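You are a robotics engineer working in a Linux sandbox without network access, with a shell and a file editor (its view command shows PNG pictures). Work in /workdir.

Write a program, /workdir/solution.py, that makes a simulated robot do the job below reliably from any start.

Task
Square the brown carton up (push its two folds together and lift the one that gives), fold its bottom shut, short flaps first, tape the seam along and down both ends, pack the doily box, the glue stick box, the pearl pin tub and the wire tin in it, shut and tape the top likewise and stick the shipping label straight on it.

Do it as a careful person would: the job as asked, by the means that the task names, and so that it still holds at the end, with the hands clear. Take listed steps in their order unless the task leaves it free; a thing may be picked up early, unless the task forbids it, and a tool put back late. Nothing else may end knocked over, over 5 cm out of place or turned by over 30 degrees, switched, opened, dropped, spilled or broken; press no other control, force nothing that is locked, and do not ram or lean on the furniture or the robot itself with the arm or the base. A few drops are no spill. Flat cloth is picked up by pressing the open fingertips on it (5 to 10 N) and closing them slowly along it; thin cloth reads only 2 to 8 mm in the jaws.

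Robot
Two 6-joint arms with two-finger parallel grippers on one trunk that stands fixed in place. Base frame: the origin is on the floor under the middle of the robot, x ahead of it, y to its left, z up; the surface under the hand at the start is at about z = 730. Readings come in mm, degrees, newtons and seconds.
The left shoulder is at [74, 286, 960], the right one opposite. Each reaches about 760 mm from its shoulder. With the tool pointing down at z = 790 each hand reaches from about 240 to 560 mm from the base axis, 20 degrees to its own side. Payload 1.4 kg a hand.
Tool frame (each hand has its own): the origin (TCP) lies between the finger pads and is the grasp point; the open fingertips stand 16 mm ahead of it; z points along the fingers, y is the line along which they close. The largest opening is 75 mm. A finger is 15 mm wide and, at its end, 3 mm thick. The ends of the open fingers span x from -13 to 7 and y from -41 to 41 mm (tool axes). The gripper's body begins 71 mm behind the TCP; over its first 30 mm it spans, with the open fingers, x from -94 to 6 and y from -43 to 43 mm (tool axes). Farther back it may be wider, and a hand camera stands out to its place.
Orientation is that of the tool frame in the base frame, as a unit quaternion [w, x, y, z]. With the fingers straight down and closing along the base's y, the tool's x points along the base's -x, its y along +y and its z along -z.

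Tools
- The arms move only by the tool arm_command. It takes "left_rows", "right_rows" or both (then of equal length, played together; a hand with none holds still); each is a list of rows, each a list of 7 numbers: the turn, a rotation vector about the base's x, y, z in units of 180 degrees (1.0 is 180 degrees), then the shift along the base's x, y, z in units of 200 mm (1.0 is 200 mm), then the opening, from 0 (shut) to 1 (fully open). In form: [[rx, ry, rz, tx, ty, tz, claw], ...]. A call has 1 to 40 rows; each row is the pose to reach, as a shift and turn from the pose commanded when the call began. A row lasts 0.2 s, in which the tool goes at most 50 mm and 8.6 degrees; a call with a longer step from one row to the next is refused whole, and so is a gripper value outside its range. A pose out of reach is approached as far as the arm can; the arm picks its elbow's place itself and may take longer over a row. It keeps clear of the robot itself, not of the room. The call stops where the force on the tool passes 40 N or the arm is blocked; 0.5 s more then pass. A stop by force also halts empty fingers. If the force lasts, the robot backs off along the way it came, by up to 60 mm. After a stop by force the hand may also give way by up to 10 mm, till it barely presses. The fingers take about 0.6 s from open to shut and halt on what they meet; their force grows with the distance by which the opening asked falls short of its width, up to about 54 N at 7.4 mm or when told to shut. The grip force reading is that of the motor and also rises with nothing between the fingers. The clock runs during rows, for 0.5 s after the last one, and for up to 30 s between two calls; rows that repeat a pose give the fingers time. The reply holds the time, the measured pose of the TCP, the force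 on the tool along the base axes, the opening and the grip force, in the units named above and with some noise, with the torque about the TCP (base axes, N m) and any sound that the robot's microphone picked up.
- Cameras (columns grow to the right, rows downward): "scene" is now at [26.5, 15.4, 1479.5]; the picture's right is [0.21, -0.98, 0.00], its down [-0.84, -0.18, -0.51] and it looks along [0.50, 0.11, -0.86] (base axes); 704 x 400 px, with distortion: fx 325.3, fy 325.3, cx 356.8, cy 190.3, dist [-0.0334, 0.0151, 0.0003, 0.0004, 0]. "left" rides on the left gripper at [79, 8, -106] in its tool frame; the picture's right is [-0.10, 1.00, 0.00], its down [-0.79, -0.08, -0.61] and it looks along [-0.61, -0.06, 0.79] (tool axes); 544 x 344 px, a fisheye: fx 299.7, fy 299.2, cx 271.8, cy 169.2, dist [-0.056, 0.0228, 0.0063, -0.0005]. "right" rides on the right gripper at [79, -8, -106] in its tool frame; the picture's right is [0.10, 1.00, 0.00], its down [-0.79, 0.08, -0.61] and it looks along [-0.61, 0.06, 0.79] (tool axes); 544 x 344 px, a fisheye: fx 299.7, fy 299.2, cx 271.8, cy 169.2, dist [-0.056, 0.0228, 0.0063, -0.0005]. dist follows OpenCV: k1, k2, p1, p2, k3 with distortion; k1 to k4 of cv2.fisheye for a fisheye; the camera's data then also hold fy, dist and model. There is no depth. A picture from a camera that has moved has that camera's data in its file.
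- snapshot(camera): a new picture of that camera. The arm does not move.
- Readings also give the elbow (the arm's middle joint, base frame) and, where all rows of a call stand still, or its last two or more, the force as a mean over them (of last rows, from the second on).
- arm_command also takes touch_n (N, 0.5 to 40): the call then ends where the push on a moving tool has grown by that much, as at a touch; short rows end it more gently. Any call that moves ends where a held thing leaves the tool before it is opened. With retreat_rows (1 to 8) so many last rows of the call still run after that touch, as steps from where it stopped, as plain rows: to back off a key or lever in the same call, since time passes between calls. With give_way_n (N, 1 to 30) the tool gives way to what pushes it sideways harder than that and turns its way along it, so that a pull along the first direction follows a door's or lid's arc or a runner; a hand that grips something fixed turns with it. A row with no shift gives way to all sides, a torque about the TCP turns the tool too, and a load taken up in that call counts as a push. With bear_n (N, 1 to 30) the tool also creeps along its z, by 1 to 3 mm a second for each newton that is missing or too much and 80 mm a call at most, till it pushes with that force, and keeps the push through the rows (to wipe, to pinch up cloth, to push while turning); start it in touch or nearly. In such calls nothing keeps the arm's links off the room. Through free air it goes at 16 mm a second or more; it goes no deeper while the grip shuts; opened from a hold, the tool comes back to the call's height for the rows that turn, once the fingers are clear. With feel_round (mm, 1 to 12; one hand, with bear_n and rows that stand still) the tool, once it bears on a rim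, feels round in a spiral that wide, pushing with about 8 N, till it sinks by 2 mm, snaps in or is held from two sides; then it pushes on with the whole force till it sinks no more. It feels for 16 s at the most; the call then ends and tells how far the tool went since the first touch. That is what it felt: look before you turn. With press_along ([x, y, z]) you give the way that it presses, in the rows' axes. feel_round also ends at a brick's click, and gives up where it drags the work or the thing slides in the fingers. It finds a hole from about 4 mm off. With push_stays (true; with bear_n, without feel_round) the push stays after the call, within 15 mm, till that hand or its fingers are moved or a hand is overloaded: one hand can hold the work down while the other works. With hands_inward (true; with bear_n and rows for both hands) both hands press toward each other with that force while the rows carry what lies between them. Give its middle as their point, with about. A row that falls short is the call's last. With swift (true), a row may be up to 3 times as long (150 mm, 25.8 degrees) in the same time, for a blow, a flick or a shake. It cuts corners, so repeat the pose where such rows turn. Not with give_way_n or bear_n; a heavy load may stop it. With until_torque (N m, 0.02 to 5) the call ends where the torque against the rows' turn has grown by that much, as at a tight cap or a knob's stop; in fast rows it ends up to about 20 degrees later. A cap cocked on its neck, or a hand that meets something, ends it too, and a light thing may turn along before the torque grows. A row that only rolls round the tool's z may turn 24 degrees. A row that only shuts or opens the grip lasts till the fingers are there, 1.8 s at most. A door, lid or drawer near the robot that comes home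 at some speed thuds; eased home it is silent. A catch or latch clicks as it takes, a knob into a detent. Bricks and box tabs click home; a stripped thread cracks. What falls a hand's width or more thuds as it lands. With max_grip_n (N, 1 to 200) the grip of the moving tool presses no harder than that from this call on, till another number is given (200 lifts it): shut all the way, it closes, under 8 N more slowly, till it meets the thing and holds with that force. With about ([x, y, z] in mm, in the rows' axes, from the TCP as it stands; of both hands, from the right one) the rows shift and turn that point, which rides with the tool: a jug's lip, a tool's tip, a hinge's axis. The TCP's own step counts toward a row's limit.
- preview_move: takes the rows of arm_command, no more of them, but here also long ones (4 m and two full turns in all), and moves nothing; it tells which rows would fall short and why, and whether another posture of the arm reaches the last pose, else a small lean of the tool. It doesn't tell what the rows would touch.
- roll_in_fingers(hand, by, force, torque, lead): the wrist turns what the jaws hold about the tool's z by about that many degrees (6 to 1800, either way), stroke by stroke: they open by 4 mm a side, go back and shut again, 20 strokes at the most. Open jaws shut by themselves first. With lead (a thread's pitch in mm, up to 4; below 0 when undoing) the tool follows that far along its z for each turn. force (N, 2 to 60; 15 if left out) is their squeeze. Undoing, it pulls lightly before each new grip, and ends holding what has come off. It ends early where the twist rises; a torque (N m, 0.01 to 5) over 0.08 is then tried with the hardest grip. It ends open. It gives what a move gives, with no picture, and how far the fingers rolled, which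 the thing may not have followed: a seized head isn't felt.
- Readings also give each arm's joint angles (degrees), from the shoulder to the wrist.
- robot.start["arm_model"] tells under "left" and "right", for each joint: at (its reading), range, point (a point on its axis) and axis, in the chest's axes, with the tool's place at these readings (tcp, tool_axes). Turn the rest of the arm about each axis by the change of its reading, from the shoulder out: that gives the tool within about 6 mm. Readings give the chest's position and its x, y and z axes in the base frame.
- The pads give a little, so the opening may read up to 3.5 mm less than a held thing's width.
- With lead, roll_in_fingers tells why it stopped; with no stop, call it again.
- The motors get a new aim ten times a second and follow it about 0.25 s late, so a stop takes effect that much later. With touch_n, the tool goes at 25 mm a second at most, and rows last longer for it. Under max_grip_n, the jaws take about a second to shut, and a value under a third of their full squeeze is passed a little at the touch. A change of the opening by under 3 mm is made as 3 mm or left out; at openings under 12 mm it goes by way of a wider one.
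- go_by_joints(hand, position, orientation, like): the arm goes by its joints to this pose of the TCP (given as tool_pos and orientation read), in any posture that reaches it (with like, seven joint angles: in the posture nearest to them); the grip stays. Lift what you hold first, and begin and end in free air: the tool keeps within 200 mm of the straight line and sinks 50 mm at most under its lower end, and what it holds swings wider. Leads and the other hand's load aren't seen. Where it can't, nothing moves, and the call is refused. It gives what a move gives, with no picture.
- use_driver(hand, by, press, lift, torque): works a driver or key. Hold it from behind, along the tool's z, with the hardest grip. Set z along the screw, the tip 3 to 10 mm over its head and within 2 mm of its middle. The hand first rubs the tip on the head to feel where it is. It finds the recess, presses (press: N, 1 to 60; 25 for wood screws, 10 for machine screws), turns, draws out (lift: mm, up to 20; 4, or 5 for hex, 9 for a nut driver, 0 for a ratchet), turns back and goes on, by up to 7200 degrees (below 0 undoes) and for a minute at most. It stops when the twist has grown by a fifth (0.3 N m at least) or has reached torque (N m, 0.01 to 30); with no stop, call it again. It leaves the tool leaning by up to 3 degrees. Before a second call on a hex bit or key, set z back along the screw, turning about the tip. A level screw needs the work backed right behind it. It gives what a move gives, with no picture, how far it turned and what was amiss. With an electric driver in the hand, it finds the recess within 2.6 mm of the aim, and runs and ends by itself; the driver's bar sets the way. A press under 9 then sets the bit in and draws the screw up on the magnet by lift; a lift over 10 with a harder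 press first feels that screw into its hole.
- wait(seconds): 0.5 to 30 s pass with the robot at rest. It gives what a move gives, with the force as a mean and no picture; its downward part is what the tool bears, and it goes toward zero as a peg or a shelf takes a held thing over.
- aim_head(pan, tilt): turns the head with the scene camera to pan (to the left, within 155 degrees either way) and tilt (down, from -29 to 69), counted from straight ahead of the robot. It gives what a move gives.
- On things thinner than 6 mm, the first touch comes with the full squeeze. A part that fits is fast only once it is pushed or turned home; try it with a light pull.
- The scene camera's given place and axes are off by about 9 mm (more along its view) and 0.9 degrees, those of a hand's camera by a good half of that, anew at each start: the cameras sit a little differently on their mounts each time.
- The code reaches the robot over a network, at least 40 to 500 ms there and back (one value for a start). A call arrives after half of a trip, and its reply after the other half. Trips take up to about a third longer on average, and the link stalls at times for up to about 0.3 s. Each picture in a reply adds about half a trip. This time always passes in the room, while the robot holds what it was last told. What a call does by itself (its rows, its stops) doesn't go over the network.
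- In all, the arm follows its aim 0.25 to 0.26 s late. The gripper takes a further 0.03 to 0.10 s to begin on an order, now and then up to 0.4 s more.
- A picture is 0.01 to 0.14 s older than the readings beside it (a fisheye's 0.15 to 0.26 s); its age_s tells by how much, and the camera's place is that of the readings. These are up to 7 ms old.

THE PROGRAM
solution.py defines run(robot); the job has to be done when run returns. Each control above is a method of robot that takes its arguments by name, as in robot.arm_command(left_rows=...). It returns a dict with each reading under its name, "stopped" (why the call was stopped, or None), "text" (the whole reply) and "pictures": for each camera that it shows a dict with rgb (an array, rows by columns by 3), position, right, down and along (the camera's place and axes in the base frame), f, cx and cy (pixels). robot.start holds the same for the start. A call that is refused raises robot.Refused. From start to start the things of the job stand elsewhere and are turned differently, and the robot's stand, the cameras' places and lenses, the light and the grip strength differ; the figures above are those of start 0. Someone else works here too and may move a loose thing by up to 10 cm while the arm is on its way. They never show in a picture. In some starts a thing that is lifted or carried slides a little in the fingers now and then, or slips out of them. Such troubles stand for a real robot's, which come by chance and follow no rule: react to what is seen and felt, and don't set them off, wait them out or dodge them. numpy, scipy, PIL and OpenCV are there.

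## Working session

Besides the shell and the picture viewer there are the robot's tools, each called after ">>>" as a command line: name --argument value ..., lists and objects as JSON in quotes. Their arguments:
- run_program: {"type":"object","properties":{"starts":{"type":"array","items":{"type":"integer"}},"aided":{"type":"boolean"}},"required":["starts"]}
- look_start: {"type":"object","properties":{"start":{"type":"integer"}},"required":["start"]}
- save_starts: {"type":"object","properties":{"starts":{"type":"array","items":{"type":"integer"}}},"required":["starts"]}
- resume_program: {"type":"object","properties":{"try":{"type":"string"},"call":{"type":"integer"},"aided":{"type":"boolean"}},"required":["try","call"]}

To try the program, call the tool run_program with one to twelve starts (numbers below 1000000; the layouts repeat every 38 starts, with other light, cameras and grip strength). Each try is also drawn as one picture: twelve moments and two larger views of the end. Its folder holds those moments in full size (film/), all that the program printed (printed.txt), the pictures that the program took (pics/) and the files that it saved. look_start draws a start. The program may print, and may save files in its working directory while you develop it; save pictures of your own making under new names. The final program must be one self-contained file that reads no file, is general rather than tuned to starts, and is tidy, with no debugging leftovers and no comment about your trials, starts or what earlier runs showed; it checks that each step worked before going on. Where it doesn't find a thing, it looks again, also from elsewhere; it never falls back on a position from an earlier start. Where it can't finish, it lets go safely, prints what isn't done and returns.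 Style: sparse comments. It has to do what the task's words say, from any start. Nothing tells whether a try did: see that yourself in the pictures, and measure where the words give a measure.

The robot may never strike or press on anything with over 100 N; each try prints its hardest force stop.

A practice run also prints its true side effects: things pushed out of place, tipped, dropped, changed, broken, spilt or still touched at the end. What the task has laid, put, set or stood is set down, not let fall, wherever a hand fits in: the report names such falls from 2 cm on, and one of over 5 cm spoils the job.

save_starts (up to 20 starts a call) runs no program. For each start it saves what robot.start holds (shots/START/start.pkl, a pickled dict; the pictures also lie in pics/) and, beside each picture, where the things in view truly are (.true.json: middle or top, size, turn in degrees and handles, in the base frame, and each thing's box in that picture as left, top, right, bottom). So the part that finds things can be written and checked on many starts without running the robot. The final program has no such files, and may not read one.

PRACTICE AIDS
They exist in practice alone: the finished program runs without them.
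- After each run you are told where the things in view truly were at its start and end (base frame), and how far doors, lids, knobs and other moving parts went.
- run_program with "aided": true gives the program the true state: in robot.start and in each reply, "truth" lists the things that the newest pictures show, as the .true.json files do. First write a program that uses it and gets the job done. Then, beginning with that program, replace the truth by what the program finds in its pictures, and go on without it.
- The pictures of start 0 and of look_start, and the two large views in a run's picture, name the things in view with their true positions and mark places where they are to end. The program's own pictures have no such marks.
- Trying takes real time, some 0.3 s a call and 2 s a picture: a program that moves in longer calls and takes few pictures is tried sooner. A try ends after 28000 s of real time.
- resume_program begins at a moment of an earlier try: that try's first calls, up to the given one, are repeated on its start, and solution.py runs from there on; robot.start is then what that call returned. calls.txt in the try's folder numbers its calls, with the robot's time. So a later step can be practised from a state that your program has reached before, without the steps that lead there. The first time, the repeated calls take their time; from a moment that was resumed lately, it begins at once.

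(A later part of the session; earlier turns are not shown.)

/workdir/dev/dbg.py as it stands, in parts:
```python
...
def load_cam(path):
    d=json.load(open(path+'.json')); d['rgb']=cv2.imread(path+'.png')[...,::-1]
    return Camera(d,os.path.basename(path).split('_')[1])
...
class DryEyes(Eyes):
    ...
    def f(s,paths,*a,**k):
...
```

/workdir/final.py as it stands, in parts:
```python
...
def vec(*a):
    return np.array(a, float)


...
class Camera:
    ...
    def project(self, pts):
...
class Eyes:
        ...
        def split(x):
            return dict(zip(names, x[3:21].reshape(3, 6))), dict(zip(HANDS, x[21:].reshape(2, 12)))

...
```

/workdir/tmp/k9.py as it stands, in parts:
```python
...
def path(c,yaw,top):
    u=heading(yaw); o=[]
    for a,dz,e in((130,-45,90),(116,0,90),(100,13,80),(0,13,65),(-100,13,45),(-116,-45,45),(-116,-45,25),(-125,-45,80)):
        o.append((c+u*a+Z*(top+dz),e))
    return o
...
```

View /workdir/tmp/v1.png

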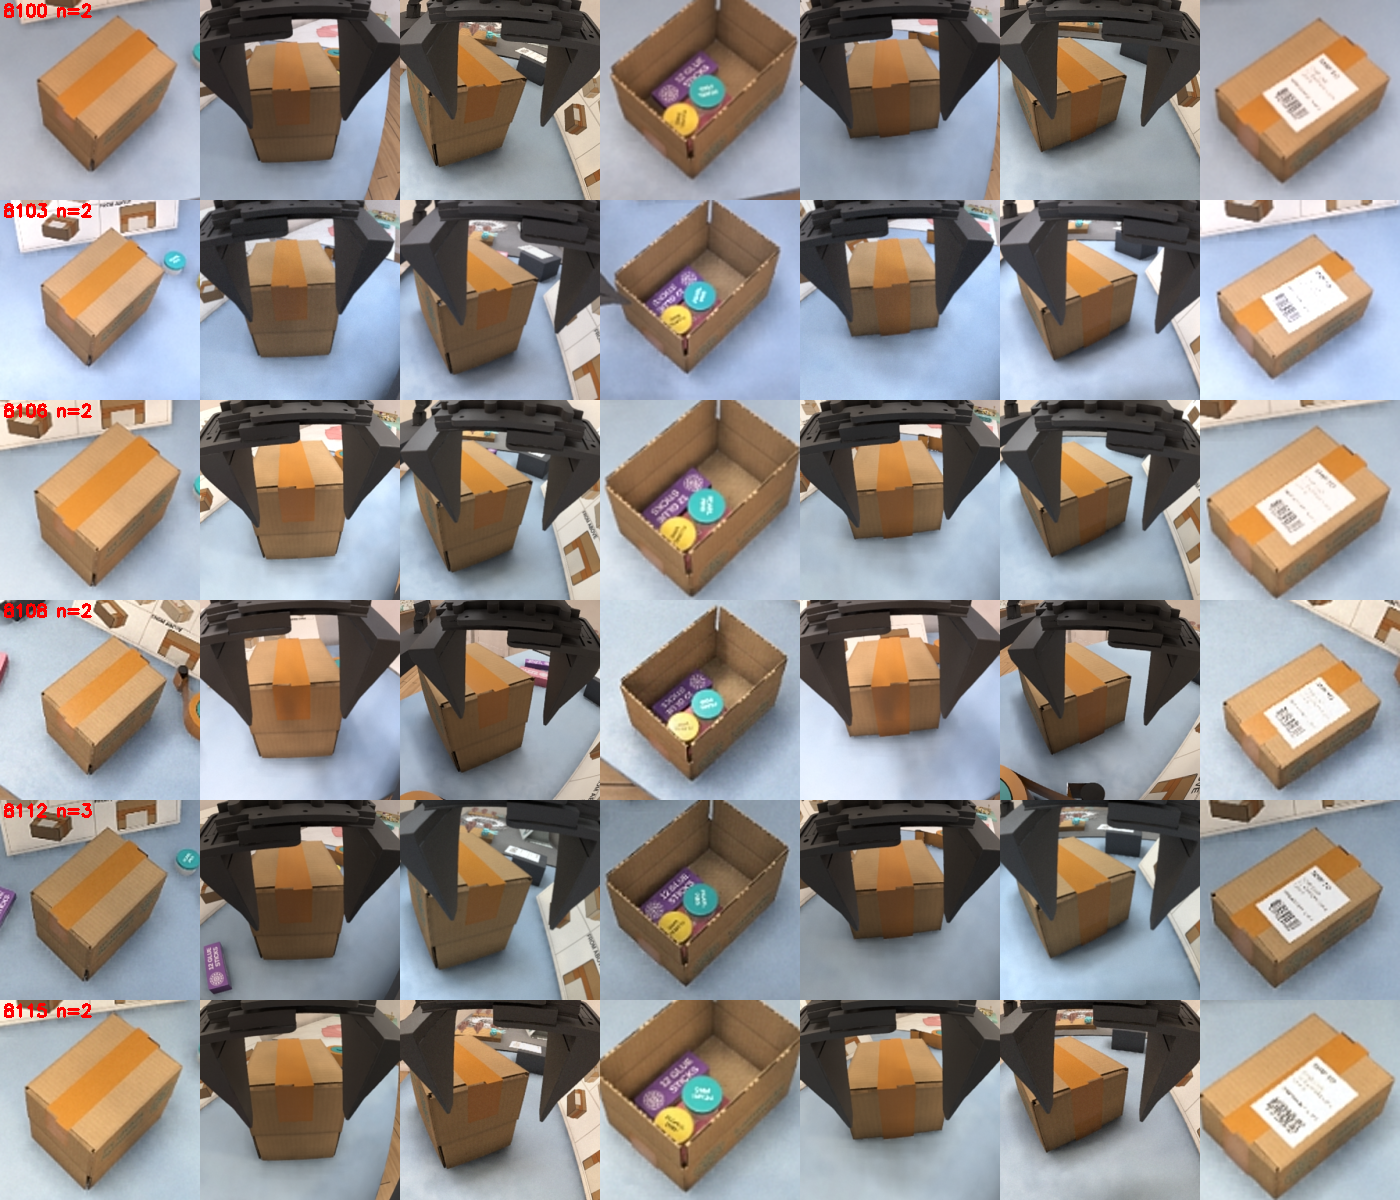

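View /workdir/tmp/v2.png

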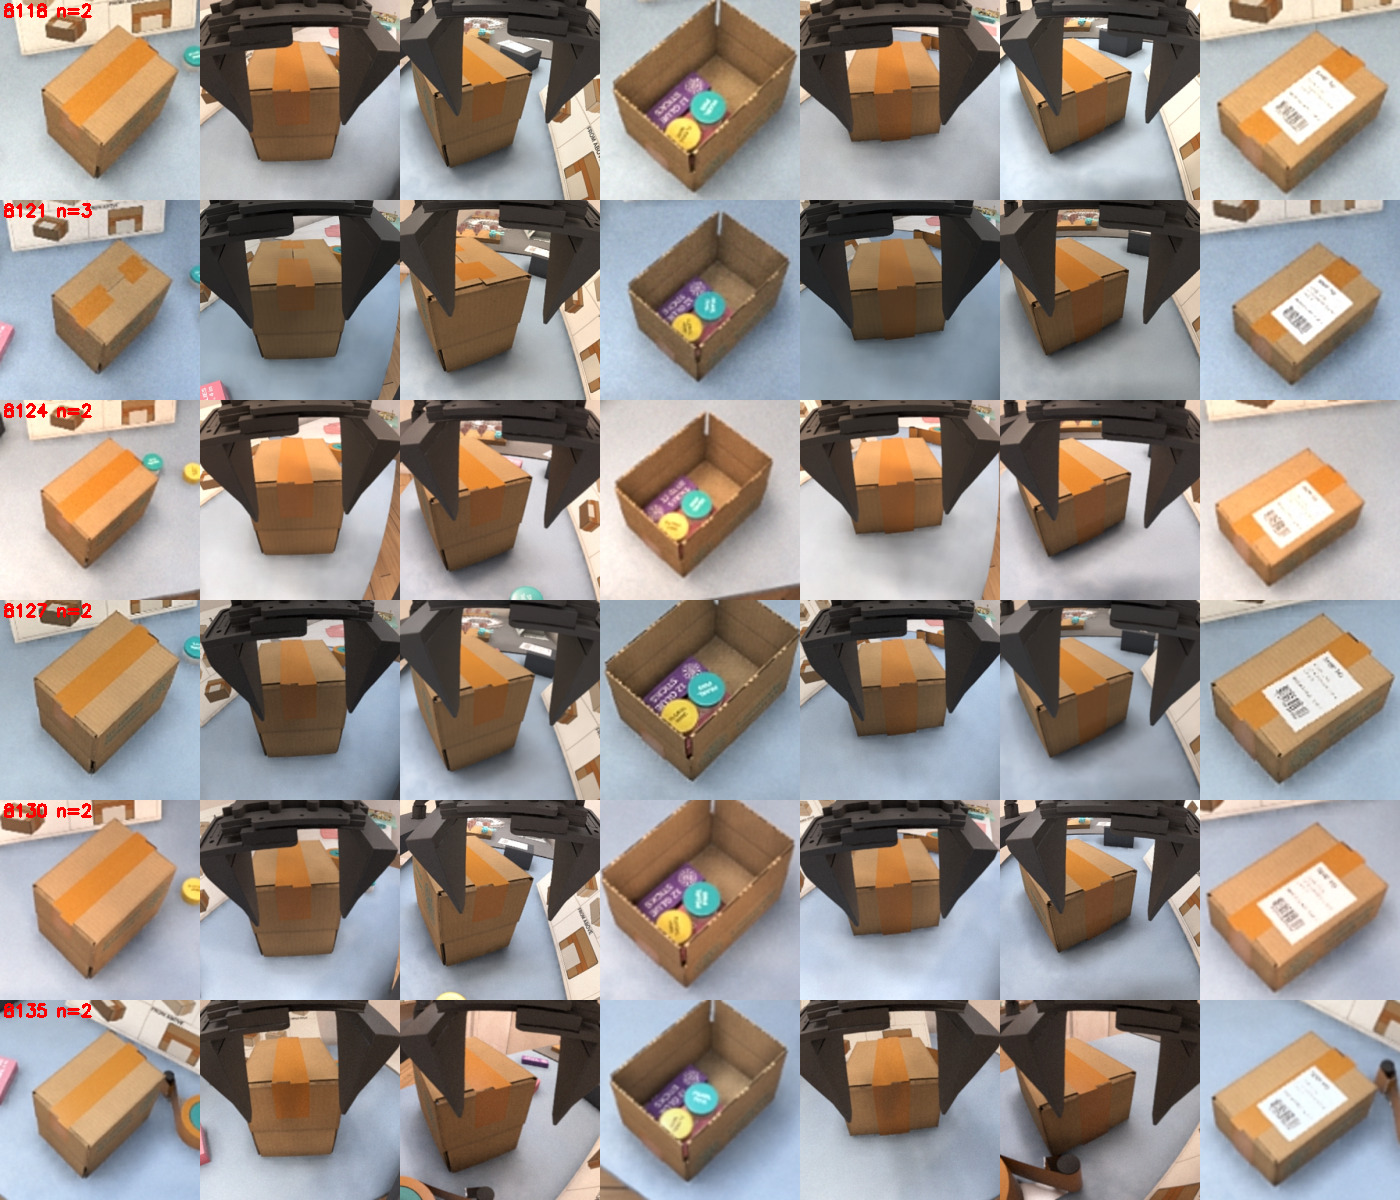

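```bash
cd /workdir; cat tmp/verify.py; ls runs | grep '^163' ; cmp solution.py candidate_163.py && echo same; wc solution.py
```

```text
import sys,glob,os; sys.path.insert(0,'/workdir/dev')
from dbg import *
def crop(cam,c,half,size=200):
    x,y=cam.project(c).round().astype(int); im=cv2.copyMakeBorder(cam.rgb,half,half,half,half,0)
    return cv2.resize(im[y:y+2*half,x:x+2*half],(size,size),interpolation=cv2.INTER_CUBIC)
def hand(cam,size=200): return cv2.resize(cam.rgb[::-1,::-1][:,100:444],(size,size),interpolation=cv2.INTER_AREA)
rows=[]
for d in sys.argv[2:]:
    fs=sorted(glob.glob(d+'/pics/*.png'),key=lambda f:int(os.path.basename(f).split('_')[0])); kind=[f.split('_')[-1][:-4] for f in fs]
    checks=[i for i in range(25,len(fs)-2) if kind[i:i+3]==['scene','left','right']]
    cams={}
    def C(i): return cams.setdefault(i,load_cam(fs[i][:-4]))
    checks=[i for i in checks if np.linalg.norm(C(i+1).p[:2]-C(i+2).p[:2])<650 and abs(C(i+1).p[2]-C(i+2).p[2])<60]
    b,t=checks[0],checks[-1]
    def teal(i):
        a=crop(C(i),vec(355,0,770),32).astype(int); return ((a[...,1]>a[...,0]+45)&(np.abs(a[...,1]-a[...,2])<28)).sum()
    p=max((i for i in range(b,t) if kind[i]=='scene'),key=teal)
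    last=max(i for i in range(len(fs)) if kind[i]=='scene' and abs(C(i).R[1,2]-C(t).R[1,2])<0.02)
    row=np.hstack([crop(C(b),vec(405,-56,840),75),hand(C(b+1)),hand(C(b+2)),crop(C(p),vec(355,0,790),60),hand(C(t+1)),hand(C(t+2)),crop(C(last),vec(425,-60,800),58)])
    row=np.ascontiguousarray(row); cv2.putText(row,d[-4:]+f' n={len(checks)}',(3,16),0,0.55,(255,0,0),2); rows.append(row)
cv2.imwrite(sys.argv[1],np.vstack(rows)[...,::-1])
163_start8100
163_start8103
163_start8106
163_start8108
163_start8112
163_start8115
163_start8118
163_start8121
163_start8124
163_start8127
163_start8130
163_start8135
same
  2395  16551 120309 solution.py
```

```bash
cd /workdir; for s in 8121 8112; do echo == $s; cat runs/163_start$s*/printed.txt | head -60; done; ls runs/163_start8121*/ ; ls runs/163_start8121*/pics | wc -l
```

```text
== 8121
The carton is packed, taped and labelled.
== 8112
The carton is packed, taped and labelled.
calls.txt
film
film.png
pics
printed.txt
solution.py
262
```

```bash
cd /workdir; cat > tmp/verify2.py <<'EOF'
import sys,glob,os; sys.path.insert(0,'/workdir/dev')
from dbg import *
def crop(cam,c,half,size=344):
    x,y=cam.project(c).round().astype(int); im=cv2.copyMakeBorder(cam.rgb,half,half,half,half,0)
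    return cv2.resize(im[y:y+2*half,x:x+2*half],(size,size),interpolation=cv2.INTER_CUBIC)
d=sys.argv[2]
fs=sorted(glob.glob(d+'/pics/*.png'),key=lambda f:int(os.path.basename(f).split('_')[0])); kind=[f.split('_')[-1][:-4] for f in fs]
checks=[i for i in range(25,len(fs)-2) if kind[i:i+3]==['scene','left','right']]
cams={}
def C(i): return cams.setdefault(i,load_cam(fs[i][:-4]))
checks=[i for i in checks if np.linalg.norm(C(i+1).p[:2]-C(i+2).p[:2])<650 and abs(C(i+1).p[2]-C(i+2).p[2])<60]
rows=[]
for b in checks:
    print(fs[b])
    row=np.ascontiguousarray(np.hstack([crop(C(b),vec(405,-56,840),75),C(b+1).rgb[::-1,::-1],C(b+2).rgb[::-1,::-1]]))
    cv2.putText(row,os.path.basename(fs[b]),(3,16),0,0.55,(255,0,0),2); rows.append(row)
cv2.imwrite(sys.argv[1],np.vstack(rows)[...,::-1])
EOF
python3 tmp/verify2.py tmp/v8121.png runs/163_start8121; python3 tmp/verify2.py tmp/v8112.png runs/163_start8112
```

```text
runs/163_start8121/pics/311_scene.png
runs/163_start8121/pics/381_scene.png
runs/163_start8121/pics/615_scene.png
runs/163_start8112/pics/308_scene.png
runs/163_start8112/pics/574_scene.png
runs/163_start8112/pics/674_scene.png
```

View /workdir/tmp/v8121.png

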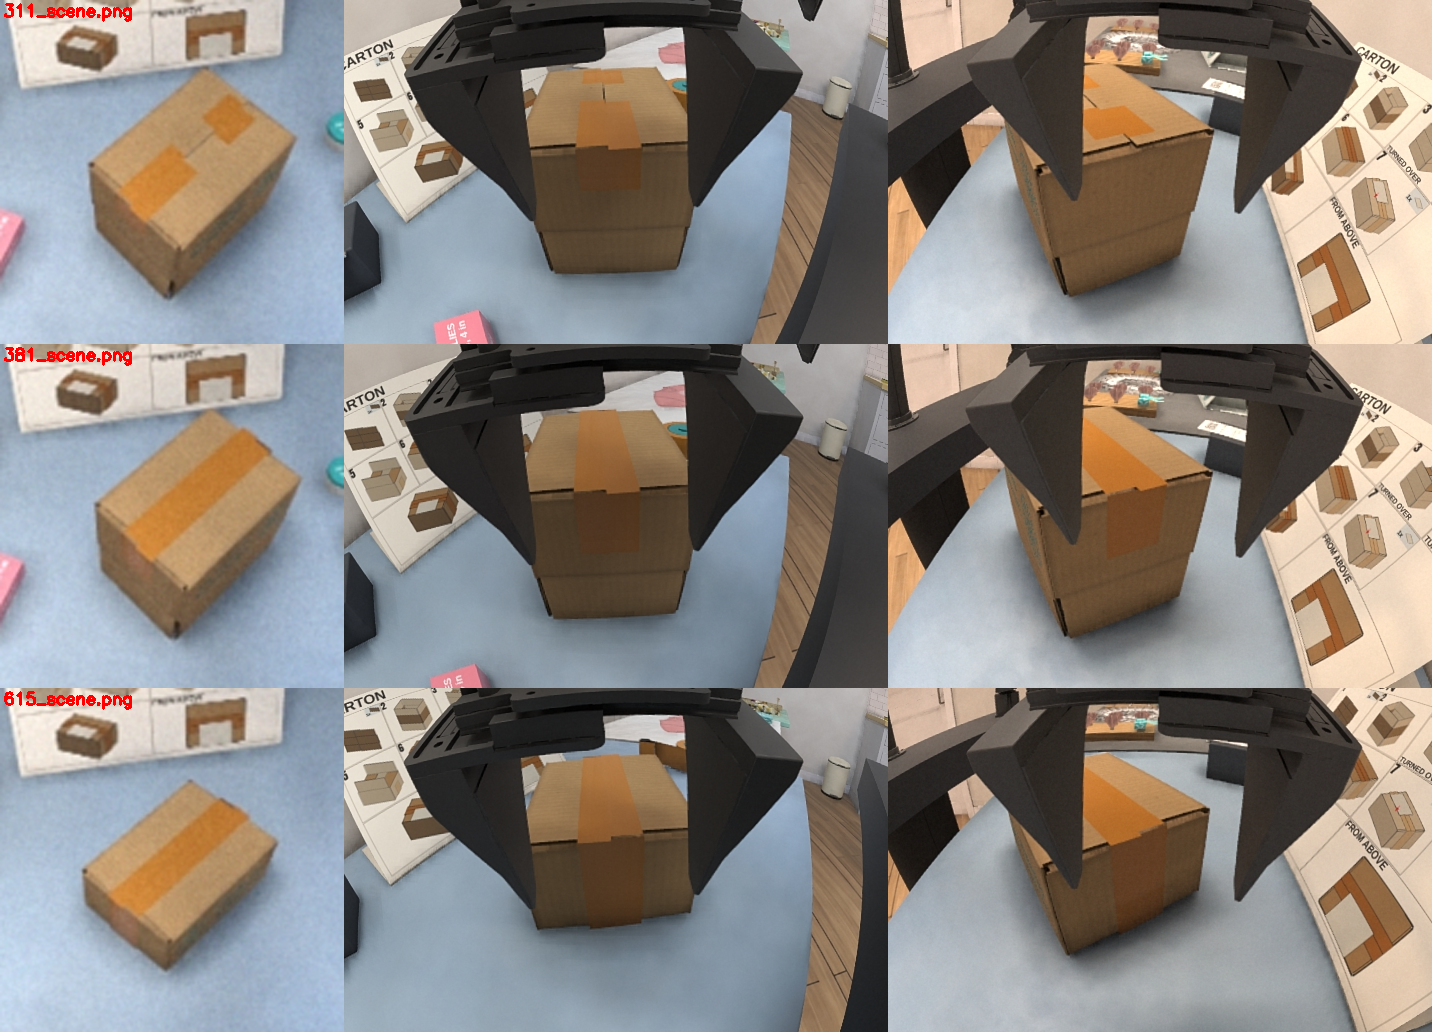

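View /workdir/tmp/v8112.png

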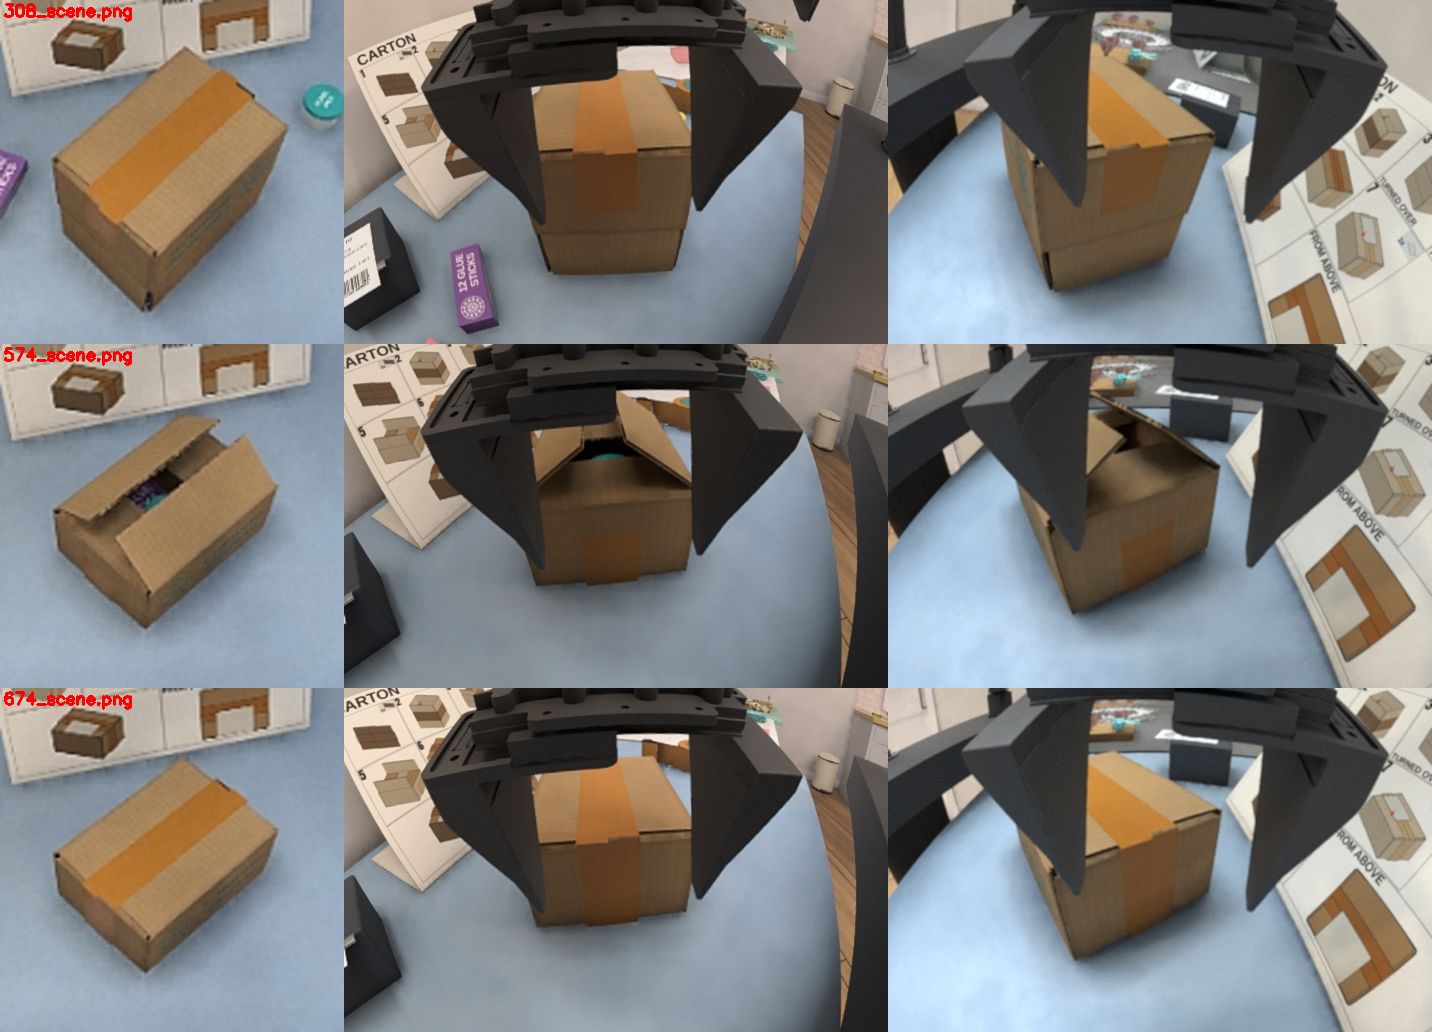

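```bash
cd /workdir; wc -l dev/*.py; cat dev/tape.py
```

```text
   477 dev/core.py
    11 dev/crops.py
   274 dev/dbg.py
   217 dev/eyes.py
    12 dev/glare.py
    16 dev/hm.py
   357 dev/job.py
    30 dev/lights.py
   305 dev/main.py
     9 dev/mask.py
    23 dev/montage.py
    24 dev/overlay.py
   314 dev/pack.py
    83 dev/room.py
    13 dev/see.py
   253 dev/shapes.py
     2 dev/sub.py
    15 dev/t_kin.py
     6 dev/t_views.py
   242 dev/tape.py
    31 dev/truecam.py
   138 dev/vision.py
    18 dev/walls.py
  2870 total
from job import *

# In the gun's frame, whose origin is its middle at the handle's height.
ROLLER, ROLL, GUN_CENTRE = vec(140.5, -49.5, 0), vec(36.5, 10, 0), vec(20, -5, 0)
TAPING_GRIP = vec(-50, -17, 2), down(180, -20)
FLIPPING_GRIP, FLIPPED_GRIP = (vec(-105, 17, 1), down(0, 40)), (vec(-105, -17, 1), down(180, -25))
FLIPPING = vec(420, -430, 1040)
HANDLE, HANDLE_END, GUN_WEIGHT = 29.0, -23.0, 4.3


def gun_grip(gun, grip):
    """The right hand's pose on the gun, which lies at this place."""
    T = turn(Z, gun[1])
    return gun[0] + Z * HANDLE + T @ grip[0], T @ grip[1]


def seam_share(view, c, yaw, level):
    """How much of the seam shows tape."""
    right, _, area = view.inside('tape', c + block(0, 0, 190, 20, level + 2, level + 2) @ turn(Z, yaw).T)
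    return right / area


def leg_share(view, c, yaw, level, side):
    """How much of the lane down an end wall has a stronger colour than the card beside it."""
    def warmth(*across):
        pts = [[(side * (LENGTH / 2 + BOARD), y, level - depth) for y in across] for depth in range(8, 34, 3)]
        px = view.cam.project(c + np.array(pts) @ turn(Z, yaw).T)
        return np.median(map_coordinates(view.cam.warmth, px.T[::-1], order=1), 0)

    return np.mean(warmth(*range(-12, 13, 3)) > 1.12 * np.median(warmth(*range(-60, -39, 3))))


class Taper(Dragger):
    hold = None  # the tool's pose in the gun's frame while the gun is in the hand
    cut = None  # the level of the seam whose tape was cut off last

    def gun_fits(self, gun, grip, blocks, lie=GUN, heights=(0, 70)):
        p, R = gun_grip(gun, grip)
        return self.fits('right', [(p + Z * up, R) for up in heights], 55, np.vstack([blocks, prisms(lie, *gun)[1:]]))

    def gun_grips(self, gun, lie, blocks):
        """The grips by which the gun can be lifted from this place, the best first."""
        if footprint(prisms(lie, *gun))[:, 0].min() < 168:
            return []
        across = -17 if lie == GUN else 17
        grips = [(self.gun_fits(gun, (vec(x, across, 1), down(way, pitch)), blocks, lie), abs(x) / 2 + abs(pitch - usual) / 3,
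                  vec(x, across, 1), down(way, pitch))
                 for x, (way, usual), pitch in product((-60, -80, -100), ((0, 25), (180, -20)), (-20, -5, 10, 25, 40, 55))]
        return [g[2:] for g in sorted(grips, key=lambda g: g[1] - g[0]) if g[0] >= 0]

    def parking(self, near, grips):
        """A place near this one where the gun can be laid down with one of these grips and taken for taping; and that grip."""
        eyes = self.eyes
        fixed = eyes.blocks(GUN, CARTON, FLAT, *SIZE)
        avoid = np.vstack([turning_zone(), fixed])
        items = [footprint(prisms(name, *eyes.places[name])) for name in SIZE if name in eyes.places]
        inside = room_in(eyes.extent)
        spots = []
        for way, x, y in product((64, 72, 56), range(300, 661, 20), range(-600, -219, 20)):
            roll = vec(x, y, TABLE)
            park = roll - turn(Z, way) @ ROLL, way
            body = prisms(GUN, *park)
            if inside[cells(roll)] > 48 and gaps(footprint(body), avoid).min() > 14:
                spots.append((np.linalg.norm(roll - near[0] - turn(Z, near[1]) @ ROLL) + abs(way - 64) * 2
                              + 70 * sum(gaps(p, body).min() < 18 for p in items), park))
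        parks = [park for _, park in sorted(spots, key=lambda s: s[0])
                 if min(self.rig.kin['right'].margin(p + Z * up, R) for p, R in [gun_grip(park, TAPING_GRIP)] for up in (0, 80, 150)) > 7]
        lie = eyes.lies[GUN]
        if lie != GUN:
            parks = [park for park in parks
                     if self.gun_fits(park, FLIPPING_GRIP, fixed, lie) > 6 and self.gun_fits(park, FLIPPED_GRIP, fixed) > 6]
        for grip, park in product(grips, parks):
            if self.gun_fits(park, grip, fixed, lie, (0, 80, 150)) > 3:
                return park, grip
        raise Stuck('there is no room to turn the tape gun round')

    def take_gun(self, grip):
        rig, eyes = self.rig, self.eyes
        p, R = gun_grip(eyes.places[GUN], grip)
        high = 150 if gaps(np.linspace(rig.aim['right'][0], p + Z * 150, 9), eyes.blocks(GUN)).min() > 90 else 240
        rig.follow({'right': [(*rig.eased('right', p + Z * high, R, 6), 70), (p + Z * 55, R)]}, step=45, spin=8)
        c, yaw = gun = eyes.confirm('right', GUN)
        p, R = gun_grip(gun, grip)
        if not rig.feel('right', [(p + rig.lag('right') * [1, 1, 0], R, 55)], 15, 8):
            rig.settle('right', p, step=4, touch_n=15)
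        if rig.pose('right')[0][2] > p[2] + 8:
            raise Upset("the hand met something over the gun's handle")
        rig.grip('right', 0)
        if not 12 < rig.opening('right') < 30:
            raise Upset("the gun's handle isn't in the fingers")
        p, R = rig.pose('right')
        T = turn(Z, bearing(R[:, 1]) - bearing(grip[1][:, 1]))
        at = T.T @ (p - c - Z * HANDLE)
        self.hold_gun((vec(at[0], grip[0][1], at[2]), T.T @ R))
        rig.move('right', p + Z * 70, R, step=15, carrying=True)

    def hold_gun(self, grip):
        self.hold = grip
        self.rig.kin['right'].load = (GUN_WEIGHT, grip[1].T @ (GUN_CENTRE - grip[0])) if grip else (0.0, 0 * Z)

    def slid(self):
        """Whether the hand's camera shows the gun to have slid out along its handle; the hold is corrected if so."""
        view = self.eyes.view('right')
        (p, R), (at, grip) = self.rig.pose('right'), self.hold
        ahead = np.arange(6.0, 72)
        px = view.cam.project(p + (np.outer(ahead, X) + Z * (18 - at[2])) @ grip @ R.T)
        teal = map_coordinates(view.share('teal'), px.T[::-1], order=1, mode='nearest') > 0.5
        by = ahead[0] + np.argmin(np.r_[teal, False]) + at[0] - HANDLE_END
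        trace('slid', by)
        if by > 9:
            self.hold_gun((at - X * by, grip))
        return by > 9

    def carry_gun(self, gun):
        """Brings the gun over a place, high enough for what stands on the way."""
        rig = self.rig
        start, goal = rig.aim['right'], gun_grip(gun, self.hold)
        body = (footprint(prisms(self.eyes.lies[GUN], Z * TABLE, 0), 40) - Z * (TABLE + HANDLE) - self.hold[0]) @ self.hold[1]
        for up in (70, 130, 190, 250):
            ends = [(p * [1, 1, 0] + Z * (goal[0][2] + up), R) for p, R in (start, goal)]
            way = [rig.kin['right'].between(*ends, t) for t in np.linspace(0, 1, 12)]
            if min(gaps(p + body @ R.T, self.eyes.blocks(GUN)).min() for p, R in way) > 12:
                break
        rig.follow({'right': [rig.eased('right', *end, 3) for end in ends]}, carrying=True)

    def flip_gun(self, yaw):
        """Lets the upturned gun swing down between the loosened fingers, and brings it up on their other side."""
        rig = self.rig
        out = bearing(FLIPPING - rig.kin['right'].base)
        rig.follow({'right': [(rig.aim['right'][0] + Z * 70, down(yaw - 15, 35)), (FLIPPING, down(out, 25))]}, carrying=True)
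        for force in (36, 24, 15, 9):
            rig.grip('right', 0, force)
            rig.wait(0.8)
        rig.move('right', FLIPPING, down(out, 73), spin=4)
        rig.wait(1)
        rig.grip('right', 0)
        if rig.opening('right') < 12:
            raise Upset('the gun has slipped out')
        self.hold_gun((self.hold[0] * [1, -1, 1], FLIPPED_GRIP[1]))
        self.eyes.lies[GUN] = GUN
        swing = ((0, 55, -10), (0.15, 40, -35), (0.3, 28, -60), (0.5, 15, -95), (0.7, 0, -130), (1, -25, -170))
        rig.follow({'right': [(FLIPPING + Z * up, down(out + (yaw - 180 - out) * t, pitch)) for t, pitch, up in swing]},
                   spin=5, carrying=True)

    def lay_gun(self, gun):
        rig = self.rig
        p, R = gun_grip(gun, self.hold)
        rig.follow({'right': [(p + Z * 70, R), (p + Z * 46, R), (p + Z * 22, R)]}, step=22, carrying=True)
        rig.feel('right', [(p + rig.lag('right') * [1, 1, 0], R)], 15, 8)
        self.hold_gun(None)
        self.eyes.places[GUN] = gun
        rig.move('right', *rig.pose('right'))
        rig.grip('right', 55)
        rig.rise('right', 90, step=20)

    def tape(self, c, yaw, level, flaps):
        """Runs the gun up the right wall, along the seam and down the left wall, while the left hand holds the carton."""
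        rig = self.rig
        u, v = axes(yaw)
        top = c + Z * (level + BOARD / 2)
        end = LENGTH / 2 + BOARD + 13
        low, offset = -55 if level == TALL else -45, 0.0

        def gun(along, up, tilt, force=0 * Z):
            x = -tilted(Z, -u, tilt)
            G = np.column_stack([x, cross(-v, x), -v])
            at = top + u * (along + np.interp(along, (-end, end), (0.4, 1)) * offset) + Z * up
            return self.press('right', at + G @ (self.hold[0] - ROLLER), G @ self.hold[1], force, at)

        def roller():
            p, R = rig.pose('right')
            return turn(Z, -yaw) @ (p + R @ self.hold[1].T @ (ROLLER - self.hold[0]) - top)

        def across(up, force=0 * Z, slant=0, aside=0):
            R, tip = turn(u, -slant) @ down(yaw, 42), top - u * 65 + v * aside + Z * up
            return *self.press('left', tip - R[:, 2] * 16 - R[:, 0] * 7, R, force, tip), 56 + slant

        def beside(up, force=0 * Z):
            R, tip = down(yaw, 44, -35), top - u * 55 + v * 58 + Z * up
            return *self.press('left', tip - R[:, 2] * 16, R, force, tip), 0

        def draw(holder, *way):
            rig.follow({'right': [gun(*w) for w in way],
                        'left': [holder(rest, -Z * 14 - 0.8 * u * np.dot(w[3], u)) for w in way]}, step=7, carrying=True)

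        rig.shift('right', Z * 70, carrying=True)
        rig.follow({'left': [across(130)]}, step=40)
        self.eyes.expect(lambda *at: upright(*at, level, flaps), c, yaw, 90)
        # The far finger sweeps in from the side, so that it catches its flap however far that has sprung back.
        rig.follow({'left': [across(up, slant=15, aside=aside) for up, aside in ((90, 22), (58, 22), (58, 0))]}, step=20)
        rig.follow({'left': [across(up, -Z * f, slant) for up, f, slant in ((35, 2, 6), (15, 10, 0), (9, 14, 0))]}, step=8)
        rest, rig.heard = 9 + self.bear('left', 20), ''
        rig.follow({'right': [gun(end + 70, 60, -5), gun(end + 35, low, -10)]}, carrying=True)
        if self.slid():
            rig.follow({'right': [gun(end + 35, low, -10)]}, carrying=True)
        draw(across, (end + 12, low, -10, 0 * Z), (end, low, -10, -u * 6))
        if self.slid():
            draw(across, (end, low, -10, -u * 6))
        offset = np.clip(roller()[0] + 5 - end, -14, 8)  # the wall tells where the roller truly is
        trace('wall', roller(), rig.force('right') @ u)
        draw(across, (end, -15, -10, -u * 6), (end, -5, -8, -u * 2), (end - 2, 8, -3, 0 * Z), (end - 10, 18, 3, 0 * Z))
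        for inward in (30, 46):
            draw(across, (end - inward + 8, 18, 6, 0 * Z), (end - inward, 18, 8, 0 * Z), (end - inward - 2, 13, 10, -Z * 6))
            trace('top', roller(), rig.force('right'))
            if roller()[2] > 1:
                break
            if self.slid():
                draw(across, (end, -5, -8, -u * 2), (end - 2, 8, -3, 0 * Z), (end - 10, 18, 3, 0 * Z))
        else:
            raise Upset("the roller doesn't get onto the flaps")
        draw(across, (15, 13, 10, -Z * 6))
        if 'rip' not in rig.heard:
            raise Upset("the tape doesn't unwind")
        p, R = across(50)[:2]
        rig.follow({'left': [across(0), across(25), (p - u * 30 + v * 30, R), beside(45)]}, step=14)
        rig.follow({'left': [beside(12), beside(7, -Z * 14)]}, step=8)
        rest = 7 + self.bear('left', 16)
        draw(beside, (-50, 13, 22, -Z * 6), (-85, 13, 32, -Z * 6))
        low += (sunk := np.clip(roller()[2] - 11, -8, 8))
        draw(beside, (-96, 13, 36, -Z * 5), (-106, 13, 41, -Z * 4), (-end - 3, 12, 46, 0 * Z), (-end - 12, -2, 51, 0 * Z),
             (-end - 8, sunk - 21, 55, 0 * Z))
        draw(beside, (-end, sunk - 21, 55, u * 5))
        draw(beside, (-end, low, 55, u * 5))
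        trace('left wall', roller(), rig.force('right') @ u, sunk)
        # Tilting the gun back brings its blade onto the tape.
        for tilt in (48, 42, 36, 30):
            draw(beside, (-end, low, tilt, u * 4))
        draw(beside, (-end - 25, low, 30, 0 * Z))
        self.cut = level
        rig.follow({'left': [beside(0), beside(40), rig.eased('left', beside(70)[0] + v * 70 - u * 20, beside(70)[1])]})
        self.home('left')
        rig.follow({'right': [gun(-end - 25, 40, 20), gun(0, 70, 10), gun(200, 70, 0)]}, carrying=True)

    def taped(self, c, yaw, level):
        """The shares of the seam and of the lanes down the left and the right wall that show tape."""
        shares = [seam_share(self.eyes.look(), c, yaw, level)]
        for h, along, across, way in (('left', -188, 0, 0), ('right', 170, -40, 140)):
            p = c + turn(Z, yaw) @ vec(along, across, level + 35)
            self.rig.follow({h: [(*self.rig.eased(h, p + Z * up, down(yaw + way, 15)), 75) for up in (60, 0)]}, step=45, spin=8)
            shares.append(leg_share(self.eyes.view(h), c, yaw, level, SIDE[h]))
            self.home(h)
        return shares
```

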